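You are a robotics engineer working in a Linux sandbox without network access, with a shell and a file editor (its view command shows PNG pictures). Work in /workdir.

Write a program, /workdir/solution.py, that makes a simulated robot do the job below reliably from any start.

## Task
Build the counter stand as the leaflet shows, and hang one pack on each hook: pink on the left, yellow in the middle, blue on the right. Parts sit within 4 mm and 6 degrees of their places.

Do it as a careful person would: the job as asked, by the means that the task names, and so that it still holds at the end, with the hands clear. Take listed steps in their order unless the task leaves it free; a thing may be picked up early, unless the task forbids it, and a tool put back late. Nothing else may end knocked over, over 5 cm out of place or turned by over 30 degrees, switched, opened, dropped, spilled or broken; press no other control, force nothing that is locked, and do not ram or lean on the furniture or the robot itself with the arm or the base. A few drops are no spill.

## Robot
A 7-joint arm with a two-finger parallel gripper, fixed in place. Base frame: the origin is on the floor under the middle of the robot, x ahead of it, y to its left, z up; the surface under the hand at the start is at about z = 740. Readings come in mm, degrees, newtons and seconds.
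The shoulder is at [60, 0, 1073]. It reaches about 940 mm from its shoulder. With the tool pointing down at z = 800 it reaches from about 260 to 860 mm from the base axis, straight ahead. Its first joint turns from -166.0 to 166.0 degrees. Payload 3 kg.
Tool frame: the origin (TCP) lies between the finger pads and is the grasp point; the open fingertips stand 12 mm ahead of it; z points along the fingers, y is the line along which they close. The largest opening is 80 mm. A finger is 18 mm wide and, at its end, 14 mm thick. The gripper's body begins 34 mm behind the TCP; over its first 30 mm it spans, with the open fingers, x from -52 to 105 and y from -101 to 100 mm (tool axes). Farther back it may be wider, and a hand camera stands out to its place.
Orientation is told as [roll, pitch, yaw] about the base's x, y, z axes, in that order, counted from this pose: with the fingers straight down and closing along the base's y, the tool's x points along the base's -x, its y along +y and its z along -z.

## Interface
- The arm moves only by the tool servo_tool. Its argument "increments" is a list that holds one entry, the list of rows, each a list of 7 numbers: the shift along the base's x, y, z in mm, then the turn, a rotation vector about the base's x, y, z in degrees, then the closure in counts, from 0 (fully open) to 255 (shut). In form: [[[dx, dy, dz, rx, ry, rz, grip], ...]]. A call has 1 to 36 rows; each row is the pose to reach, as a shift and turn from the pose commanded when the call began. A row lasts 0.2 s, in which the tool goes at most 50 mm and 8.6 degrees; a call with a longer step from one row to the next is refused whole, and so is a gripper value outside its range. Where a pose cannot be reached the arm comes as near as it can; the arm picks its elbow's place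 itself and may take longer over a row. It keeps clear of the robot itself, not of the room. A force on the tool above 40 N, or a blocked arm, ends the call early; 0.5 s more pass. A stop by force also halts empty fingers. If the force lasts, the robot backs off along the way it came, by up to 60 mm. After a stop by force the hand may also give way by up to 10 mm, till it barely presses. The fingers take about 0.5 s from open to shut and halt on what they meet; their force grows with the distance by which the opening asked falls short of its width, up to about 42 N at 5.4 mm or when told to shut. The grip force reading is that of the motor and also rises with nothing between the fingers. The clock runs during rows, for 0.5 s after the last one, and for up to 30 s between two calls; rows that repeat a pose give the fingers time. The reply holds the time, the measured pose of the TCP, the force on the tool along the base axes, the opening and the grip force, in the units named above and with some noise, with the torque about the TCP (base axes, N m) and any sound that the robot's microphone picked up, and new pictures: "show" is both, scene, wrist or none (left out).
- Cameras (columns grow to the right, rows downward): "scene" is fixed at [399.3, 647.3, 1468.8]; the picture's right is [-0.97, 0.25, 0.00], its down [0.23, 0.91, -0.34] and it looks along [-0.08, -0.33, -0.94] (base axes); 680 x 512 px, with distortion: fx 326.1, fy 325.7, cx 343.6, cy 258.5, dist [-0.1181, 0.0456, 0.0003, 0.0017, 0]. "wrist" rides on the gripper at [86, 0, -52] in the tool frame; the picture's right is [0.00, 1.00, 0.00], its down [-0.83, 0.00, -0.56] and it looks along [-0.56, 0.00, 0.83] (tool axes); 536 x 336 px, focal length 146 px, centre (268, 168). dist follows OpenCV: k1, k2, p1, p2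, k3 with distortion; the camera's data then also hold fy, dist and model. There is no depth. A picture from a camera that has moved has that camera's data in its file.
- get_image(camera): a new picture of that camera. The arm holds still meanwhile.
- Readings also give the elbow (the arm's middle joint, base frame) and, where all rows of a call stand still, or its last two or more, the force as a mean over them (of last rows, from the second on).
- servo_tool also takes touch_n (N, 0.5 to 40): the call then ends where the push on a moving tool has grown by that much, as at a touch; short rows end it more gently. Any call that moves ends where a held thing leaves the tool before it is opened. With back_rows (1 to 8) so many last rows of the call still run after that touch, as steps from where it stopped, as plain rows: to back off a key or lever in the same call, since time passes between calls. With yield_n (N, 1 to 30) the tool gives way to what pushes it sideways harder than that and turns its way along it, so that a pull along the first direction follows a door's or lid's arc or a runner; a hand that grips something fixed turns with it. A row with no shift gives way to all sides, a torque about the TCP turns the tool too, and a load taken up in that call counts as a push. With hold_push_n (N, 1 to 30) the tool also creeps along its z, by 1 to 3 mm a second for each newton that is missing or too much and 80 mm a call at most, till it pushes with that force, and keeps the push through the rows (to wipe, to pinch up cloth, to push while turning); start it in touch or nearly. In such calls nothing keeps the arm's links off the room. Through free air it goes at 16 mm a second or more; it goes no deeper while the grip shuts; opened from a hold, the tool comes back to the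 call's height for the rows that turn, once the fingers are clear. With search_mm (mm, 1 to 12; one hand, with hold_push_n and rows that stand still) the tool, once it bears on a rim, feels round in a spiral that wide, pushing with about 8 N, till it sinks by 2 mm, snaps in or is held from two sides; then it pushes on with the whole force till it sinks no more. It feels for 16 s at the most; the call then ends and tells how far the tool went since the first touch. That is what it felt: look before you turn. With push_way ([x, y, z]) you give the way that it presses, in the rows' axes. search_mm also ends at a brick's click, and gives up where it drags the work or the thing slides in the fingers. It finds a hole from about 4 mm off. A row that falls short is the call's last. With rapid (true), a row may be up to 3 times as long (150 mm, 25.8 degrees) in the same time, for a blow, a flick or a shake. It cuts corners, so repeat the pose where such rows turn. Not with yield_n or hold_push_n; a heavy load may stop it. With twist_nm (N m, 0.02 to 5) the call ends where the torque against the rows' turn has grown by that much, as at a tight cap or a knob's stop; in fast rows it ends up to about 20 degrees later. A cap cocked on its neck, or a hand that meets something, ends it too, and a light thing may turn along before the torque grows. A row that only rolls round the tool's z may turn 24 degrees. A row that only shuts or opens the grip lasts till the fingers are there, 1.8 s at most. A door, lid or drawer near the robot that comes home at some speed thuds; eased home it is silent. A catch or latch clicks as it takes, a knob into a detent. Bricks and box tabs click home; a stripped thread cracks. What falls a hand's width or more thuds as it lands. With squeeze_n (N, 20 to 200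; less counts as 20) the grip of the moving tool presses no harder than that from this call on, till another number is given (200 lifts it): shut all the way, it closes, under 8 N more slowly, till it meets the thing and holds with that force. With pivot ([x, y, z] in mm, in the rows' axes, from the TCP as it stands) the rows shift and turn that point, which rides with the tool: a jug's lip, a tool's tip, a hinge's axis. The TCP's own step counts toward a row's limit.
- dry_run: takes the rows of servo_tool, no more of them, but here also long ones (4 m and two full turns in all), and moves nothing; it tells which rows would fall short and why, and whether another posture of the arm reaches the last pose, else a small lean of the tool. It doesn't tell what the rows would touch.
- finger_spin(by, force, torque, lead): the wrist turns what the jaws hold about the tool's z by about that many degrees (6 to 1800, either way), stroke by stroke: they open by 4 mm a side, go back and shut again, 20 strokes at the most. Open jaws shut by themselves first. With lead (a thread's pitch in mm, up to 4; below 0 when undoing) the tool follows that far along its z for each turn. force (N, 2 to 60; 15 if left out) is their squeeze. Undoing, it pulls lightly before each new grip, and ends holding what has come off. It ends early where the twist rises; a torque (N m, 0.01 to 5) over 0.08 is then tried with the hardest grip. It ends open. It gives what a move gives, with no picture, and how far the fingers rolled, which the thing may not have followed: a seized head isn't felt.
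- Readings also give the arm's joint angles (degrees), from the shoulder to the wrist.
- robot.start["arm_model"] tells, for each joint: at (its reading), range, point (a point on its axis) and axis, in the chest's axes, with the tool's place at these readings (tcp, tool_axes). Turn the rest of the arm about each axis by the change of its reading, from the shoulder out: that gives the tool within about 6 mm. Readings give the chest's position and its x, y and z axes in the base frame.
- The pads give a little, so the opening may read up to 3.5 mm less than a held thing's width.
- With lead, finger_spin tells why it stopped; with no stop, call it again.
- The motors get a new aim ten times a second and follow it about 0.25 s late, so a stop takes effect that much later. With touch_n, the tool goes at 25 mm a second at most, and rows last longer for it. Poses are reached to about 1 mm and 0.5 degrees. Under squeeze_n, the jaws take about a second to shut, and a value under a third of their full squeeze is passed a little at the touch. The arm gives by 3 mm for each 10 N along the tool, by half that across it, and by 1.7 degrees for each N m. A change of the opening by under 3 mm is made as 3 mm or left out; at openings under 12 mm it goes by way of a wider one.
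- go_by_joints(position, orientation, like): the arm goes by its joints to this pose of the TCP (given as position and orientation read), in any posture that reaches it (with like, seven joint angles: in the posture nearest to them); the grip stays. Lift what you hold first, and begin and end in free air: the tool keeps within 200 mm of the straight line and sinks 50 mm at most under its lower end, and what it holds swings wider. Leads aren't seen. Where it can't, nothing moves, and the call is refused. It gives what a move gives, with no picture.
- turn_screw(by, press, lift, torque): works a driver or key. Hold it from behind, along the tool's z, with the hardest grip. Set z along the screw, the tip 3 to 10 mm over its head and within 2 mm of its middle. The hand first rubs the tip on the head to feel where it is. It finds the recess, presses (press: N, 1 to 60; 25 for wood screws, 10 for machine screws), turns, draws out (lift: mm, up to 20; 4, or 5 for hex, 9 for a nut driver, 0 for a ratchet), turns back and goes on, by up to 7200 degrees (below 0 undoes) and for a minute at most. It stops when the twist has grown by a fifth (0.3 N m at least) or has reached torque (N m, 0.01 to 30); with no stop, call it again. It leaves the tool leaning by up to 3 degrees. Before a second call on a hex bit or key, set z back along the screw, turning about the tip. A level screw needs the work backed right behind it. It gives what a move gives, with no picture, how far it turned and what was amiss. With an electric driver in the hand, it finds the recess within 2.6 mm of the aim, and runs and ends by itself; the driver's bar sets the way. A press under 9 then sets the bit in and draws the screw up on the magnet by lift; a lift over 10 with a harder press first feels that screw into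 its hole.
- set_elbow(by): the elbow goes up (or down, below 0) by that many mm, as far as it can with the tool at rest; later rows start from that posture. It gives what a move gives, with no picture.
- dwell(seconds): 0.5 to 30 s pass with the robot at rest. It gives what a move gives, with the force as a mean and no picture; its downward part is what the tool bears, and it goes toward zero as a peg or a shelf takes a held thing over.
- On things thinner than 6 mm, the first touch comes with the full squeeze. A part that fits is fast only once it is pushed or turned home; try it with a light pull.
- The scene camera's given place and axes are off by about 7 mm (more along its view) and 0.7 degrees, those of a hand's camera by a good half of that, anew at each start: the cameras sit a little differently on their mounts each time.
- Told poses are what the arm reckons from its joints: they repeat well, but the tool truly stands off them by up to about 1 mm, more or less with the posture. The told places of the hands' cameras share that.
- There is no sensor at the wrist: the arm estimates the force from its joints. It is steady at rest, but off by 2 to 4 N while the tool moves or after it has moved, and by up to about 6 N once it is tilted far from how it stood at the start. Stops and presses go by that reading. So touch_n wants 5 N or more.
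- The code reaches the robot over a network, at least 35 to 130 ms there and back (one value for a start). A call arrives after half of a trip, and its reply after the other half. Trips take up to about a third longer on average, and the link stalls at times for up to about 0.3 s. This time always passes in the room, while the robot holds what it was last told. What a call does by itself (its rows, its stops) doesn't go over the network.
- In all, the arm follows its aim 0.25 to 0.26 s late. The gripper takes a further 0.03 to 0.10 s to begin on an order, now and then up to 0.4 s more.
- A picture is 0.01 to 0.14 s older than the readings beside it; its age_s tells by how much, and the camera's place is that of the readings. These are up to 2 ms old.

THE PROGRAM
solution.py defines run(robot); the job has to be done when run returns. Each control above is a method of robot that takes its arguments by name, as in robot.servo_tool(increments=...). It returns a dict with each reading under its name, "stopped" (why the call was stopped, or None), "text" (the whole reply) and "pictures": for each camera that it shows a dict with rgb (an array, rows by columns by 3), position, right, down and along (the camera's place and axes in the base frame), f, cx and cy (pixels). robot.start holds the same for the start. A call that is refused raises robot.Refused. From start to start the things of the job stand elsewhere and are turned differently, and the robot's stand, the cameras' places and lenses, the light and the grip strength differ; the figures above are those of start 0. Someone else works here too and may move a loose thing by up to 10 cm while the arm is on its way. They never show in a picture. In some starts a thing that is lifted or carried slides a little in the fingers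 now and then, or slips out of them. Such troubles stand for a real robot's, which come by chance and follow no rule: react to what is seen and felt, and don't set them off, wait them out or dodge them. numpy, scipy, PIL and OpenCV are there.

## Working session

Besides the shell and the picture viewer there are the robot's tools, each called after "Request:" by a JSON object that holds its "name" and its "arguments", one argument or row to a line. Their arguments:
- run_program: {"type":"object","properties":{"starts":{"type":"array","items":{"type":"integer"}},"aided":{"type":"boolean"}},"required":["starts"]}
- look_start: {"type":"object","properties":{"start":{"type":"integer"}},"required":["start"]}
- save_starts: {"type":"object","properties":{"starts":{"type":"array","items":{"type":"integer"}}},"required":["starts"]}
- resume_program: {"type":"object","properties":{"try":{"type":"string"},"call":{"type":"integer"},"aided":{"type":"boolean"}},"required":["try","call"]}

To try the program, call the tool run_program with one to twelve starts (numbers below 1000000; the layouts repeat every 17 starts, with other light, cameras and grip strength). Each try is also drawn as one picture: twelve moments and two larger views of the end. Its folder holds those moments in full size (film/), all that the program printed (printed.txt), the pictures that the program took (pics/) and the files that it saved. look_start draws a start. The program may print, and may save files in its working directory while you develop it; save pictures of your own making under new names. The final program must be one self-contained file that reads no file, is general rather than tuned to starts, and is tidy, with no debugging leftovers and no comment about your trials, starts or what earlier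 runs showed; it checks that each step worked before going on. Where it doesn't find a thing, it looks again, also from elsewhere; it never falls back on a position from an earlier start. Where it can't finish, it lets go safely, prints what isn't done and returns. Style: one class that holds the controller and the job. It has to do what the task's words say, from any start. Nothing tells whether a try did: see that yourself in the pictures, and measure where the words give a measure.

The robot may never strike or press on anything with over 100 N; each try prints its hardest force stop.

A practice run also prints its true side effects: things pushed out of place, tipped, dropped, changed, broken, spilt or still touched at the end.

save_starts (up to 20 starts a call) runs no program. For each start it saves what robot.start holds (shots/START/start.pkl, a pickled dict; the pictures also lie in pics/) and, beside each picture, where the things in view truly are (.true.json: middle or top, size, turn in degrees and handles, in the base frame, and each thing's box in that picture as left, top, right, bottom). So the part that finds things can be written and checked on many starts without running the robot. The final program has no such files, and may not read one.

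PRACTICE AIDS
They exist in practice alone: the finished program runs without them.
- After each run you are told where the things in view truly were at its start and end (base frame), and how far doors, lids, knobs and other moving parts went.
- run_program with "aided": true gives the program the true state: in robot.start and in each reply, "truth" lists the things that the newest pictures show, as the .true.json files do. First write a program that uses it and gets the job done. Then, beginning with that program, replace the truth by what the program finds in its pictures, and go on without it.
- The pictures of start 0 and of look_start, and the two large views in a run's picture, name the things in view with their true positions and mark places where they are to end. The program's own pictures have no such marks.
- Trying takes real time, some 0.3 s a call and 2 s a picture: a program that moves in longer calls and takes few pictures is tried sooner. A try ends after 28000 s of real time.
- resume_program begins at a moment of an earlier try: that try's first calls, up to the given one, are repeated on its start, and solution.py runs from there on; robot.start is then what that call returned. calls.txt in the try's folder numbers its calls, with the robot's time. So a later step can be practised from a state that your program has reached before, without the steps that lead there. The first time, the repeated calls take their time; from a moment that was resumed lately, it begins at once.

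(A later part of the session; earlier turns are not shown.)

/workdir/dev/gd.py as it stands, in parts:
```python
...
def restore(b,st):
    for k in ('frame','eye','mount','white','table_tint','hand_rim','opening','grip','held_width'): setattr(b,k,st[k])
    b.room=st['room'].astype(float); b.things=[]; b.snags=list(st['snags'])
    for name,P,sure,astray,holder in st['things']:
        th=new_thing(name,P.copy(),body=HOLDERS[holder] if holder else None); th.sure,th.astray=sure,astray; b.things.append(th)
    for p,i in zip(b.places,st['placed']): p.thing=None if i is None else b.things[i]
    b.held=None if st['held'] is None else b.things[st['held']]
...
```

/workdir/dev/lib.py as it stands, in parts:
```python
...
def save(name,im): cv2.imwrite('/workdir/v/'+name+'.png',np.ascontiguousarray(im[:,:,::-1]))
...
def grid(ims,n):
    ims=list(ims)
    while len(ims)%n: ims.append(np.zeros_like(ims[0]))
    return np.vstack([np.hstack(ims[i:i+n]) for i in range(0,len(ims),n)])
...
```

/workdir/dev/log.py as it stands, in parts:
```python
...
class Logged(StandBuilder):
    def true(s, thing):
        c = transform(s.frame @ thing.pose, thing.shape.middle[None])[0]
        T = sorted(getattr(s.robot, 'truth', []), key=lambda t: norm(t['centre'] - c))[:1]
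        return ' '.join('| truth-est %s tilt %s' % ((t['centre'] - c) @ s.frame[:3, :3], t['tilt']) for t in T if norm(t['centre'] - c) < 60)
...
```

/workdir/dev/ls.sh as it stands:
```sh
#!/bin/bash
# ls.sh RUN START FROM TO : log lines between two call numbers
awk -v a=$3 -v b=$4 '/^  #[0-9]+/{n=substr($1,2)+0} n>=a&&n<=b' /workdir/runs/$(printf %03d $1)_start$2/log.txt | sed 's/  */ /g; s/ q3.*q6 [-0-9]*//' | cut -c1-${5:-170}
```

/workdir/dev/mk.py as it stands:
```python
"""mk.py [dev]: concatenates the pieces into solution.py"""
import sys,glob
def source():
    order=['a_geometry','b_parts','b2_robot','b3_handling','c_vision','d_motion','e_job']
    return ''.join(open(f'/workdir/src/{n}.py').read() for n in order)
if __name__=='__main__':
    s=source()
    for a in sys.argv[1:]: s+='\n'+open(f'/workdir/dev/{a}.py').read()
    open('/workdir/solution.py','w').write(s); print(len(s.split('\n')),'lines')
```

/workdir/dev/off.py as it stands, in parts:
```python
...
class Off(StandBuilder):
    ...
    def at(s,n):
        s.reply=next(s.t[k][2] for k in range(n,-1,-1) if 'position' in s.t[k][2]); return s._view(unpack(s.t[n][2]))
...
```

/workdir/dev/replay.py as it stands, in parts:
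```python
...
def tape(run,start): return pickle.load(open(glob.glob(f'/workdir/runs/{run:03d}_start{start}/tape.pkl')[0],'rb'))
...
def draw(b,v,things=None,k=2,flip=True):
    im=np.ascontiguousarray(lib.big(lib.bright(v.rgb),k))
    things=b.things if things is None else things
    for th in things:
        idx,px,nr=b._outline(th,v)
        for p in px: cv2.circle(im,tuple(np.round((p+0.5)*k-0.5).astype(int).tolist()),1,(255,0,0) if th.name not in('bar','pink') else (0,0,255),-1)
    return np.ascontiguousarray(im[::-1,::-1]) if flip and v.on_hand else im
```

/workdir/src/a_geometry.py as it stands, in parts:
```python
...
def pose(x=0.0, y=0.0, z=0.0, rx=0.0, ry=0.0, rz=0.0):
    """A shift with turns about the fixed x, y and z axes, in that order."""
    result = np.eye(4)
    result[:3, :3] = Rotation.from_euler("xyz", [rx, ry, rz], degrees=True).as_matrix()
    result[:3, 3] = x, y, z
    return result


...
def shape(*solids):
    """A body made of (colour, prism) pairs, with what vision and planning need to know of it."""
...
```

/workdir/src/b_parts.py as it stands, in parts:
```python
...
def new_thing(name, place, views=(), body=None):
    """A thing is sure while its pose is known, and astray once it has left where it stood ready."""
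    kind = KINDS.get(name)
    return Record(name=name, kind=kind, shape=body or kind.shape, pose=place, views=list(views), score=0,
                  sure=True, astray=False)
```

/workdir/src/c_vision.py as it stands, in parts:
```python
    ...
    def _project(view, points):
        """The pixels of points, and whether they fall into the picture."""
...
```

```bash
cd /workdir; for s in 6 9; do grep -v '^  #' runs/015_start$s/log.txt | grep -v '^    fit\|gauge' | sed 's/  */ /g' | cut -c1-160 | grep -B2 -A6 'MISHAP' | grep -v '^--' | head -60; echo; done
```

```text
PUT yellow [-45.6 0.1 23.9 0. 0. 0. ]
TAKE bar [-76.6 252.4 8.1 -0. -0. 88.5] tool [-76.6 252.4 22.1 -0. 0. 178.5] w 8.0 roll 0 cost 0.3 
MISHAP the bar slipped out of the fingers
LOCATE bar from call 236
 search bar 3 0.87 [-77, 268, 18, -176, 83, 93] | truth-est [-0.5 0.4 -1. ] tilt 90 0.27 [-18, 295, 118, -52, 33, 78] 
 search bar 4 0.87 [-77, 268, 18, -179, 82, 90] | truth-est [-0.4 0.4 -0.7] tilt 90 0.41 [-85, 292, 85, -145, -53, -109] 
FOUND bar 0.87 [ -77.2 268. 17.9 -179.1 82.3 90.5]
TAKE bar [-77.2 268. 17.9 179.1 -82.3 -89.5] tool [-119.8 256.8 26. 7.7 0.1 -0.4] w 20.599999999999994 roll 0 cost 8.2 astray
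MISHAP the bar slipped out of the fingers
LOCATE bar from call 276
 search bar 3 0.87 [-80, 270, 21, -179, 73, 92] | truth-est [-0.7 0.7 -2. ] tilt 90 0.35 [8, 313, 156, -48, 56, 59] 
 search bar 4 0.88 [-80, 270, 19, 179, -80, -88] | truth-est [-0.4 0.8 -1.3] tilt 90 0.25 [-35, 249, 107, -71, 48, -147] 
FOUND bar 0.88 [-80.2 270.3 18.9 178.9 -79.8 -88.4]
TAKE bar [-80.2 270.3 18.9 178.9 -79.8 -88.4] tool [-147.6 257.9 26.7 -10.2 -0.2 -179.4] w 20.60000000000001 roll 0 cost 8.2 astray
MISHAP the bar slipped out of the fingers
LOCATE bar from call 315
 search bar 3 0.87 [-82, 270, 17, -177, 85, 94] | truth-est [ 0.1 0.1 -0.5] tilt 90 0.34 [-60, 304, 131, -86, 56, 21] 
 search bar 4 0.87 [-81, 270, 19, 179, -79, -88] | truth-est [-0. 0.1 -1.2] tilt 90
FOUND bar 0.87 [-81.5 270.2 19. 178.9 -78.8 -87.9]
TAKE bar [-81.5 270.2 19. 178.9 -78.8 -87.9] tool [-148.7 257. 26.5 11.2 0.2 1.1] w 20.599999999999994 roll 0 cost 8.2 astray
PUT bar [-14.8 -0.2 227.6 0. 0. 0.1]

TAKE bar [-117.9 203. 2.7 -1.1 0.1 88.6] tool [-140.3 203.6 25.8 0.1 1.1 178.6] w 8.0 roll 0 cost 2.5 
PUT bar [-12.3 -0.1 105.2 0. 0. -0. ]
MISHAP the bar slipped out of the fingers
LOCATE bar from call 88
 search bar 3 0.80 [-165, 198, 3, 2, 68, -91] | truth-est [ 0.3 -0. -1.7] tilt 90 0.25 [-61, 94, 129, -54, 7, -41] 
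 search bar 4 0.79 [-165, 198, 3, 2, 68, -92] | truth-est [ 0.3 0.2 -2. ] tilt 90
FOUND bar 0.79 [-165.1 198.3 3.3 2. 68.4 -91.7]
TAKE bar [-165.1 198.3 3.3 -2. -68.4 88.3] tool [-123.2 189.6 16.5 -21.6 -0.7 -3.5] w 20.599999999999994 roll -17 cost 30.9 astray
DOUBT bar [-165.5 198.4 3.2 2.1 74.3 -91.6]
MISHAP the fingers met something on their way to the bar
LOCATE bar from call 124
 search bar 3 0.82 [-166, 198, 7, 177, 81, 83] | truth-est [0.8 0.7 0.1] tilt 90 0.26 [-64, 253, 143, -38, -12, 117] 
 search bar 4 0.79 [-165, 199, 10, 178, 72, 84] | truth-est [ 0.5 -0. -2.2] tilt 90
FOUND bar 0.79 [-165.4 198.7 10.4 178. 72.2 84.5]
TAKE bar [-165.4 198.7 10.4 178. 72.2 84.5] tool [-123.8 183.4 16.8 -17.8 0.6 176.4] w 20.60000000000001 roll -17 cost 26.9 astray
SETDOWN bar [ -0.1 130. 302.4 -18.3 89.8 72.1]
TAKE bar [-106. 513.4 -0.7 0. 0.1 -86.2] tool [-127.9 511.9 22.8 -0.1 0. -176.2] w 8.0 roll 0 cost 2.5 
DOUBT bar [-106. 513.4 -0.7 -0. -0.1 93.8]
MISHAP the bar is no longer where it was
LOCATE bar from call 336
 search bar 3 0.77 [-66, 578, -2, 0, 5, -87] | truth-est [-0.5 -1.4 1.4] tilt 0 0.26 [-87, 539, 159, -77, -1, -26] 
 search bar 4 0.81 [-66, 576, -1, 0, 2, -87] | truth-est [0.3 0. 0.3] tilt 0
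FOUND bar 0.81 [-66.4 576.1 -0.5 0. 2.3 -87.5]
TAKE bar [-66.4 576.1 -0.5 0. 2.3 -87.5] tool [-121.4 572.8 22.9 -2.4 12. -178. ] w 8.0 roll 0 cost 5.0 astray
PUT bar [-14.8 0.1 227.3 0. 0. 0.1]
TAKE pink [-131.4 -399.9 8.4 -0. 0. 2. ] tool [-130.6 -420.9 100.9 -0. -0. -88. ] w 2.2 roll 0 cost 8.9 
PUT pink [-49. 86.3 144.6 0. 0. 0. ]
MISHAP the pink slipped out of the fingers
LOCATE pink from call 456
 search pink 3 0.95 [-143, -247, 32, 180, 70, 180] | truth-est [-0.4 -0.6 1.1] tilt 112 0.10 [5, -172, 256, 62, 77, 81] 
 search pink 4 0.93 [-143, -247, 33, -179, 69, -179] | truth-est [-0.1 -0.5 0.6] tilt 112 0.26 [-150, -258, 124, 56, 4, -101] 
FOUND pink 0.93 [-143.2 -246.7 32.6 -178.7 69.2 -178.9]
TAKE pink [-143.2 -246.7 32.6 178.7 -69.2 1.1] tool [-118.9 -246.7 38.7 -0. 20.8 -0.1] w 64.0 roll 0 cost 23.5 sink astray
SETDOWN pink [ 14.6 108.2 305.7 -122.3 89.2 -2.2]
```

```bash
cd /workdir; dev/ls.sh 15 6 219 226; echo; dev/ls.sh 15 6 260 268; echo;  dev/ls.sh 15 6 299 306; echo; dev/ls.sh 15 6 338 352;  echo; dev/ls.sh 15 9 110 117
```

```text
 #219 482s move [-76.8 252.1 74.2 -0. 0.1 178.4] F [1.6, 0.4, 1.4] op 24.4
 #220 483s set_elbow [-76.7 252.1 74.3 -0. 0.1 178.3] F [1.6, 0.4, 1.3] op 24.4 out of reach, approached as far as the arm can: row 1
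 #221 photo
 fit bar 0.92 [-76.6 252.3 8.3 -0. -0.2 88.5] moved [-0. -0.1 0.1 0.2 -0. -0. ] | truth-est [0.3 0.2 0.2] tilt 0
 #222 484s feel [-76.6 252.8 62. -0.5 0.2 178.8] F [1.9, -0.4, 1.1] op 24.4
 #223 488s feel [-76.1 251.6 22.8 -0.1 0.1 178.3] F [0.6, -0.4, 1.1] op 24.4
 #224 489s move [-76.2 251.6 22.7 -0.1 0.1 178.4] F [-0.2, -0.5, 1.6] op 7.0
 #225 492s feel [-76.8 252. 73.5 -0.1 0.1 178.3] F [0.5, 1.0, 0.2] op 0.0 stopped in row 7: the held thing left the tool; the commanded pose is now the measured one
MISHAP the bar slipped out of the fingers
 #226 497s move [-158.2 252.3 323.8 -1.4 0.1 13.6] F [2.7, 0.8, 2.1] op 0.0

 #260 564s move [-89.3 -69.9 280.2 -0.2 -8.2 -0.1] F [1.9, -0.2, 1.3] op 0.0
 #261 photo
 fit upright 0.86 [ 0. 140. 14.2 -0. -0.7 -0. ] moved [ 0. 0. -0.1 -0. -0.7 -0. ] | truth-est [-0.4 0.7 -0.6] tilt 1
 fit upright 0.92 [ 0.1 -140. 14.1 0. -0.6 -0. ] moved [ 0.1 0. -0.2 0. -0.6 -0. ] | truth-est [-0.4 0.9 -0.5] tilt 1
TAKE bar [-77.2 268. 17.9 179.1 -82.3 -89.5] tool [-119.8 256.8 26. 7.7 0.1 -0.4] w 20.599999999999994 roll 0 cost 8.2 astray
 #262 570s move [-120.1 250.1 78.1 7.9 0.1 -0.6] F [1.6, 0.8, 0.3] op 37.0
 #263 photo
 fit bar 0.90 [ -77.1 267.6 16.2 -178.5 86.9 91.3] moved [ 0.1 -0.4 -1.7 -4.6 -0. 0.2] | truth-est [-0.6 0.9 0.2] tilt 90
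 #264 571s feel [-119. 254.9 65.3 2.8 0.3 -0.3] F [1.3, 1.2, 1.0] op 37.0
 #265 575s feel [-119.9 256.8 24.8 3.3 0.2 0.3] F [1.9, -1.3, 0.9] op 37.0
 #266 576s move [-119.9 256.8 24.8 3.3 0.1 0.2] F [1.9, -1.2, 0.8] op 21.1
 #267 578s feel [-120.2 257. 63.8 3.3 0. 0.2] F [0.7, 1.6, -0.1] op 0.0 stopped in row 6: the held thing left the tool; the commanded pose is now the measured one
MISHAP the bar slipped out of the fingers
 #268 582s move [-150. 389.7 344.7 0.2 -0.1 0.2] F [0.7, 1.8, 1.4] op 0.0

 #299 650s move [-115. 210.6 280.6 -10.5 -3. 159.7] F [0.8, 1.2, 0.3] op 37.0
 #300 652s move [-147.6 248.4 77.3 -10.2 -0.3 -179.7] F [0.3, 1.2, -1.0] op 37.0
 #301 photo
 fit bar 0.85 [ -80.2 269.8 16.1 -179.3 86.1 91.3] moved [ 0. -0.5 -2.8 -6.3 -0.2 0.1] | truth-est [-0.5 1.4 0.4] tilt 90
 #302 654s feel [-146.5 256.2 65.3 -3.9 0.1 -179.2] F [1.8, 1.1, 1.2] op 37.0
 #303 658s feel [-148.2 257.9 24.6 -4. 0.1 -179.3] F [0.3, 1.3, 0.8] op 37.0
 #304 659s move [-148.2 257.8 24.6 -4.1 -0.4 -179.3] F [1.0, 0.4, -0.4] op 21.1
 #305 660s feel [-148.4 257.9 52. -4.1 -0.4 -179.3] F [0.5, 0.6, -0.5] op 0.0 stopped in row 4: the held thing left the tool; the commanded pose is now the measured one
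MISHAP the bar slipped out of the fingers
 #306 668s move [-149.6 376.7 344.7 2.2 0.2 19.2] F [0.5, -0.5, 0.4] op 0.0

 #338 737s move [-148.2 247. 77.5 11. 0.2 1.1] F [1.8, 0.2, 2.3] op 37.0
 #339 photo
 fit bar 0.93 [ -81.5 270. 16.6 -178.7 84.9 92.5] moved [-0. -0.2 -2.4 -6. -0.2 0.1] | truth-est [0. 0.5 0.1] tilt 90
 #340 738s feel [-147.8 253.9 65.5 5.1 0.2 1.1] F [0.0, 1.6, 0.3] op 37.0
 #341 742s feel [-148.7 257.6 25.3 5.2 0.2 1.6] F [1.3, 0.3, 1.1] op 37.0
 #342 743s move [-148.7 257.6 25.2 5.2 0.1 1.5] F [1.5, 0.3, 1.1] op 21.1
 #343 746s feel [-149.2 258.1 77.2 5.2 0.2 1.6] F [1.9, 0.3, 0.2] op 21.1
PUT bar [-14.8 -0.2 227.6 0. 0. 0.1]
 #344 755s move [-181.2 -65.3 409.5 9.2 19.1 -57.1] F [1.7, 0.0, 1.3] op 21.1
 #345 760s move [-70.9 -64.6 298.8 -81.1 19.7 111.8] F [0.7, 0.2, 2.0] op 21.1
 #346 762s move [-48.8 -64.4 268.4 -89.9 -0.1 90.3] F [2.1, 0.4, 1.9] op 21.1
 #347 photo
 gauge bar 0.72 slide [-0.6 -0.4 -0.8] [ 0.1 -0.2 -0.2] | truth-est [3.7 0.6 0.1] tilt 3 
 #348 763s feel [-48. -65.3 267.3 -90. -0.5 89.8] F [2.7, -0.4, 1.8] op 21.1
 #349 765s feel [-29.3 -64.7 261.8 -89.5 -0. 88.7] F [0.6, -0.4, 0.1] op 21.1
 #350 766s feel [-29.3 -70. 262.1 -90.1 -0.3 88.2] F [0.1, 0.7, 0.5] op 21.1
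 #351 767s feel [-22.9 -69.7 261. -90.1 -0.2 89.9] F [1.4, 0.2, 1.1] op 21.1
 #352 768s feel [-23.1 -68.1 258.2 -89.4 0.1 89.7] F [2.3, -2.0, 1.4] op 21.1

 #110 254s move [-123.9 193.9 67.9 -4.8 -0.6 -3.5] F [1.4, -1.7, -0.6] op 40.0
 #111 255s set_elbow [-123.9 194.1 68.1 -4.8 -0.6 -3.5] F [1.5, -1.7, -0.9] op 40.0 out of reach, approached as far as the arm can: row 1
 #112 photo
 fit bar 0.55 [-165.5 198.4 3.2 2.1 74.3 -91.6] moved [-0.4 0.1 -0.1 5.9 -0.2 -0.1] | truth-est [ 0.7 0.4 -1. ] tilt 90
 #113 256s feel [-124.1 187.6 56.3 1.3 -0.8 -3.5] F [0.8, 0.6, 2.2] op 40.0
 #114 260s feel [-124. 188.7 18.7 1.3 -0.8 -4. ] F [3.4, 0.7, 1.5] op 40.0 stopped in row 15: the force on the tool changed by as much as was asked; the commanded pose no
 #115 263s feel [-124.6 187.4 70.5 1.3 -0.8 -4. ] F [5.1, 0.5, -0.2] op 40.0
DOUBT bar [-165.5 198.4 3.2 2.1 74.3 -91.6]
MISHAP the fingers met something on their way to the bar
 #116 267s move [-150.8 390.7 344.7 0. -0.1 0.1] F [1.2, -1.9, -0.5] op 40.0
 #117 photo
```

```bash
cd /workdir/dev; cat replay.py off.py gd.py | head -120; grep -n "^def " lib.py
```

```text
"""Replays a tape offline: replies are given in order; stops when the calls differ in kind."""
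import sys,time,pickle,glob; sys.path.insert(0,'/workdir/dev')
from mk import source
import lib
exec(source())
np.set_printoptions(precision=1,suppress=True,linewidth=190)
def show(T): return np.r_[T[:3,3],Rotation.from_matrix(T[:3,:3]).as_euler('xyz',degrees=True)]
class End(Exception): pass
def unpack(r):
    r=dict(r)
    if r.get('pictures'): r['pictures']={c:dict(p,rgb=cv2.imdecode(np.frombuffer(p['rgb'],np.uint8),1)) for c,p in r['pictures'].items()}
    return r
def tape(run,start): return pickle.load(open(glob.glob(f'/workdir/runs/{run:03d}_start{start}/tape.pkl')[0],'rb'))
class Replay:
    Refused=KeyError
    def __init__(s,t,stop=10**9): s.t,s.n,s.stop=t,0,stop; s.start=unpack(t[0][2])
    def __getattr__(s,name):
        def call(**k):
            if s.n+1>=min(len(s.t),s.stop+1) or s.t[s.n+1][0]!=name: raise End(s.n)
            s.n+=1; return unpack(s.t[s.n][2])
        return call
def upto(run,start,stop,cls=None):
    r=Replay(tape(run,start),stop); b=(cls or StandBuilder)(r)
    try: b.build()
    except End as e: pass
    return b
def view_at(b,n):
    """the wrist view of call n, in b's frame"""
    t=b.robot.t; keep=b.reply
    b.reply=next(t[k][2] for k in range(n,-1,-1) if 'position' in t[k][2])
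    v=b._view(unpack(t[n][2])); b.reply=keep; return v
def draw(b,v,things=None,k=2,flip=True):
    im=np.ascontiguousarray(lib.big(lib.bright(v.rgb),k))
    things=b.things if things is None else things
    for th in things:
        idx,px,nr=b._outline(th,v)
        for p in px: cv2.circle(im,tuple(np.round((p+0.5)*k-0.5).astype(int).tolist()),1,(255,0,0) if th.name not in('bar','pink') else (0,0,255),-1)
    return np.ascontiguousarray(im[::-1,::-1]) if flip and v.on_hand else im
"""offline survey from a tape's photos"""
from replay import *
import re
class Off(StandBuilder):
    def __init__(s,t):
        s.t=t; super().__init__(Replay(t)); s.photos=[n for n,c in enumerate(t) if c[0]=='get_image' and 'wrist' in c[2]['pictures']]
    def at(s,n):
        s.reply=next(s.t[k][2] for k in range(n,-1,-1) if 'position' in s.t[k][2]); return s._view(unpack(s.t[n][2]))
    def _photo(s,camera='wrist'): return s._view(s.robot.start,camera)
    def _look_from(s,goals):
        out=[]
        for g in goals:
            for n in s.photos[:12]:
                s.reply=next(s.t[k][2] for k in range(n,-1,-1) if 'position' in s.t[k][2])
                if norm(s.tool[:3,3]-g[:3,3])<30: out.append(s.at(n)); break
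        s.seen=getattr(s,'seen',[])+out
        return out
def surveyed(run,start,fresh=False):
    import os
    b=Off(tape(run,start)); f=f'/tmp/sv_{run}_{start}.pkl'
    if os.path.exists(f) and not fresh:
        b.__dict__.update(pickle.load(open(f,'rb')))
        for th in b.things:
            if th.name in KINDS: th.kind=KINDS[th.name]; th.shape=th.kind.shape
    else:
        b._survey(); pickle.dump({k:v for k,v in b.__dict__.items() if k in('frame','eye','mount','white','table_tint','hand_rim','room','things','seen')},open(f,'wb'))
    return b
if __name__=='__main__':
    ims=[]
    for a in sys.argv[1:]:
        run,start=map(int,a.split(':')); t=time.time(); b=surveyed(run,start,True)
        print(start,show(b.frame)[2:],'base %.2f %.2f'%(b.things[0].score,b._match(b.things[0],b.seen[:4])),' '.join('%s%.2f/%.2f%s'%(t.name[:2],t.score,b._match(t,b.seen[:4]),'' if t.sure else '?') for t in b.things[1:] if t.name!='holder'),'%.0fs'%(time.time()-t))
"""data set of first gauges: (builder, view, thing, nominal grip, true slide)"""
from off import *
def nums(s): return [float(x) for x in re.findall(r'-?\d+\.?\d*',s)]
def restore(b,st):
    for k in ('frame','eye','mount','white','table_tint','hand_rim','opening','grip','held_width'): setattr(b,k,st[k])
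    b.room=st['room'].astype(float); b.things=[]; b.snags=list(st['snags'])
    for name,P,sure,astray,holder in st['things']:
        th=new_thing(name,P.copy(),body=HOLDERS[holder] if holder else None); th.sure,th.astray=sure,astray; b.things.append(th)
    for p,i in zip(b.places,st['placed']): p.thing=None if i is None else b.things[i]
    b.held=None if st['held'] is None else b.things[st['held']]
def samples(run,start):
    d='/workdir/runs/%03d_start%d/'%(run,start); t=tape(run,start); S=pickle.load(open(d+'states.pkl','rb')); L=open(d+'log.txt').read().split('\n')
    n=0; cur=None
    for i,l in enumerate(L):
        m=re.match(r'  #(\d+)',l)
        if m: n=int(m.group(1))
        if l.startswith('TAKE'): cur=dict(name=l.split()[1],fit=None,close=None,key=max(k for k in S if isinstance(k,int) and k<=n+1) if n>30 else min(k for k in S if isinstance(k,int)),astray='astray' in l)
        elif cur and l.startswith('    fit') and cur['fit'] is None: cur['fit']=pose(*nums(l[l.index('['):l.index(']')]))
        elif cur and m and cur['close'] is None and t[n][0]=='servo_tool' and t[n][1]['increments'][0][-1][6]==255: cur['close']=n
        elif cur and l.startswith('MISHAP'): cur=None
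        elif cur and l.startswith('    gauge'):
            b=Off(t); restore(b,S[cur['key']]); b.reply=t[cur['close']][2]; T=b.tool
            G=inv(T)@cur['fit']; yaxis=G[:3,:3].T[:,1]; k=np.abs(yaxis).argmax(); a=G[:3,k]*np.sign(yaxis[k])
            G=from_twist(np.r_[0,0,0,np.degrees(np.cross(a,(0,1,0)))])@G
            th=min((x for x in b.things if x.name==cur['name']),key=lambda x:norm(middle_of(x)[:3,3]-(cur['fit']@shifts(x.shape.middle))[:3,3]))
            c0=np.zeros(3) if k==0 or cur['name']!='x' else 0
            G[1,3]-=transform(G,np.array([[0,0,th.shape.middle[2]]]))[0,1]
            slide=None; tr0=t[cur['close']][2].get('truth')
            if tr0 and cur['name'] not in('strip','header'):
                c=(b.frame@cur['fit']@shifts(th.shape.middle))[:3,3]; p0=min((x['centre'] for x in tr0),key=lambda p:norm(p-c)); R0=b._tool_in_robot(b.reply)
            v=b.at(n); b.held=th; b.grip=G; th.pose=b.tool@G
            if tr0 and cur['name'] not in('strip','header'):
                e=transform(b._tool_in_robot(b.reply)@inv(R0),np.array([p0]))[0]; p1=min((x['centre'] for x in t[n][2]['truth']),key=lambda p:norm(p-e)); slide=e[2]-p1[2]
            if not cur['astray']: yield b,v,th,slide,n
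            cur=None
if __name__=='__main__':
    out=[]
    for a in sys.argv[1:]:
        run,start=map(int,a.split(':'))
        for b,v,th,slide,n in samples(run,start):
            out.append(dict(id='%d:%d#%d'%(run,start,n),name=th.name,slide=slide,view=v,tool=b.tool,grip=b.grip,white=b.white,table_tint=b.table_tint))
    pickle.dump(out,open('/tmp/gd.pkl','wb')); print(len(out)); print([(o['id'],o['name'],round(o['slide'],1)) for o in out if o['slide'] is not None and abs(o['slide'])>1.8])
2:def load_start(i): return pickle.load(open(f'/workdir/shots/{i}/start.pkl','rb'))
3:def load_pic(path):
8:def K(c): return np.array([[c['f'],0,c['cx']],[0,c.get('fy',c['f']),c['cy']],[0,0,1.]])
9:def Rc(c): return np.array([c['right'],c['down'],c['along']],float)
10:def proj(c,P):
17:def ray(c,uv):
22:def onz(c,uv,z):
24:def onplane(c,uv,axis,v):
26:def tri(obs):
31:def ortho(c,o,ex,ey,w,h,s=1.0,interp=cv2.INTER_CUBIC):
36:def save(name,im): cv2.imwrite('/workdir/v/'+name+'.png',np.ascontiguousarray(im[:,:,::-1]))
37:def big(im,k): return cv2.resize(im,None,fx=k,fy=k,interpolation=cv2.INTER_CUBIC)
38:def grid(ims,n):
42:def shot(run,n):
46:def W(run,n): return shot(run,n)['pictures']['wrist']
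47:def bright(im,g=0.7): return (255*np.clip(im/200.,0,1)**g).astype(np.uint8)
48:def lab(im,t):
50:def crop(c,x,y,w,h,k,flip=True):
54:def survey(i):
```

```bash
cd /workdir/dev; cat > st.py <<'E'
"""state(run,start,call): builder restored at the latest snapshot; views(b,a,z): photos between calls"""
from gd import *
def state(run,start,call):
    S=pickle.load(open('/workdir/runs/%03d_start%d/states.pkl'%(run,start),'rb')); b=Off(tape(run,start))
    restore(b,S[max(k for k in S if isinstance(k,int) and k<=call)]); return b
def views(b,a,z): return [b.at(n) for n in b.photos if a<=n<=z]
def crops(b,vs,things,centre,half=70,k=3):
    out=[]
    for v in vs:
        im=draw(b,v,things,k,False); u=(b._project(v,np.array(centre,float))[0]*k).astype(int); h=half*k
        im=np.pad(im,((h,h),(h,h),(0,0))); u=np.clip(u,0,[im.shape[1]-2*h,im.shape[0]-2*h])
        out.append(im[u[1]:u[1]+2*h,u[0]:u[0]+2*h][::-1,::-1])
    return out
E
./py <<'E'
from st import *
b=state(15,13,244); vs=views(b,244,262); print(len(vs))
th=new_thing('strip',pose(-105.8,1.5,36.1,-178.9,-42,0.4))
lib.save('a',lib.grid(crops(b,vs[1:7],[th],(-110,0,25),80,2),3))
E
```

```text
8
```

View /workdir/v/a.png

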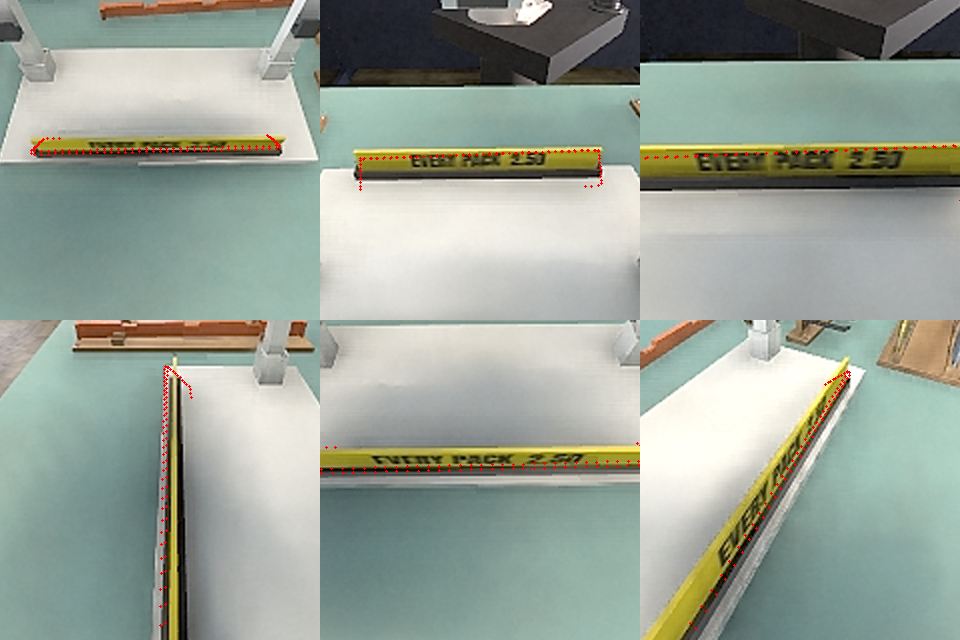

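```bash
cd /workdir; python3 - <<'E'
import json,glob
seen={}
for f in glob.glob('shots/2/pics/*.true.json'):
    d=json.load(open(f)); d=d if isinstance(d,list) else list(d.values())[0]
    for t in d: seen[t['name']]=t
for k,t in seen.items(): print({a:b for a,b in t.items() if a not in('box',)})
E
grep -h "fit bar" runs/015_start2/log.txt | head -8 | cut -c1-170
```

```text
    fit bar 0.98 [-65.4 505.8   0.5   0.   -1.7  62.6] moved [-0.1  0.2  0.4  1.3 -0.8 -0.1] | truth-est [-0.  -0.3 -0.4] tilt 0
    fit bar 0.88 [-12.7   0.1 107.   -0.2   0.    0. ] moved [-0.5  0.2  1.5 -0.2  0.   0. ] | truth-est [0.5 0.1 0.1] tilt 0
    fit bar 0.85 [-12.5   0.2 107.3  -0.2  -0.1   0.1] moved [ 0.2  0.   0.2  0.  -0.1  0.1] | truth-est [ 0.3  0.1 -0.2] tilt 0
    fit bar 0.74 [-12.3   0.2 107.3  -0.   -0.1   0.1] moved [ 0.2  0.1  0.1  0.1 -0.  -0. ] | truth-est [ 0.2  0.  -0.2] tilt 0
    fit bar 0.68 [-12.3  -0.2 107.3  -0.   -0.1   0. ] moved [ 0.1 -0.5 -0.   0.  -0.1 -0.1] | truth-est [ 0.1  0.5 -0.2] tilt 0
    fit bar 0.89 [-213.3   10.9    0.3   -0.     1.2    8.8] moved [-0.2 -0.   0.1 -0.1  0.9  0. ] | truth-est [-0.1  0.2 -0.2] tilt 0
    fit bar 0.87 [-15.   -0.5 228.9   0.2   0.1  -0.1] moved [-0.7 -0.9  1.6  0.2  0.1  0. ] | truth-est [-0.2 -0.2  0.2] tilt 1
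    fit bar 0.58 [-15.   -0.7 229.1   0.1  -0.2  -0. ] moved [ 0.1 -0.2  0.2 -0.1 -0.3  0. ] | truth-est [-0.2 -0.   0. ] tilt 1Traceback (most recent call last):
  File "<stdin>", line 5, in <module>
TypeError: 'float' object is not iterable
```

```bash
cd /workdir; python3 - <<'E'
import json,glob
f=sorted(glob.glob('shots/2/pics/*.true.json'))[0]; d=json.load(open(f)); print(d.keys())
seen={t['name']:t for k,v in d.items() if isinstance(v,list) for t in v if isinstance(t,dict)}
for k,t in seen.items(): print(t)
E
```

```text
dict_keys(['time_s', 'things'])
{'name': 'stand upright', 'centre': [600.0, -380.0, 890.0], 'size': [20.0, 29.0, 285.0], 'yaw': -90.0, 'tilt': 0, 'foot_top_z': [748.0, 1033.0], 'box': [387, 97, 406, 171]}
{'name': 'notched bar', 'centre': [476.0, 455.0, 751.0], 'size': [314.0, 16.0, 22.0], 'yaw': 153.0, 'tilt': 0, 'foot_top_z': [740.0, 762.0], 'box': [207, 301, 236, 429]}
{'name': 'display hook', 'centre': [504.0, -475.0, 781.0], 'size': [18.0, 69.0, 37.0], 'yaw': -90.0, 'tilt': 2, 'foot_top_z': [761.0, 800.0], 'box': [420, 158, 437, 176]}
{'name': 'hair clip pack', 'centre': [410.0, -450.0, 794.0], 'size': [64.0, 14.0, 92.0], 'yaw': -90.0, 'tilt': 0, 'foot_top_z': [748.0, 840.0], 'box': [442, 163, 458, 191]}
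{'name': 'hair band pack', 'centre': [410.0, -290.0, 794.0], 'size': [64.0, 14.0, 92.0], 'yaw': -90.0, 'tilt': 0, 'foot_top_z': [748.0, 840.0], 'box': [417, 183, 434, 214]}
{'name': 'hair pin pack', 'centre': [410.0, -370.0, 794.0], 'size': [64.0, 14.0, 92.0], 'yaw': -90.0, 'tilt': 0, 'foot_top_z': [748.0, 840.0], 'box': [430, 173, 446, 202]}
```

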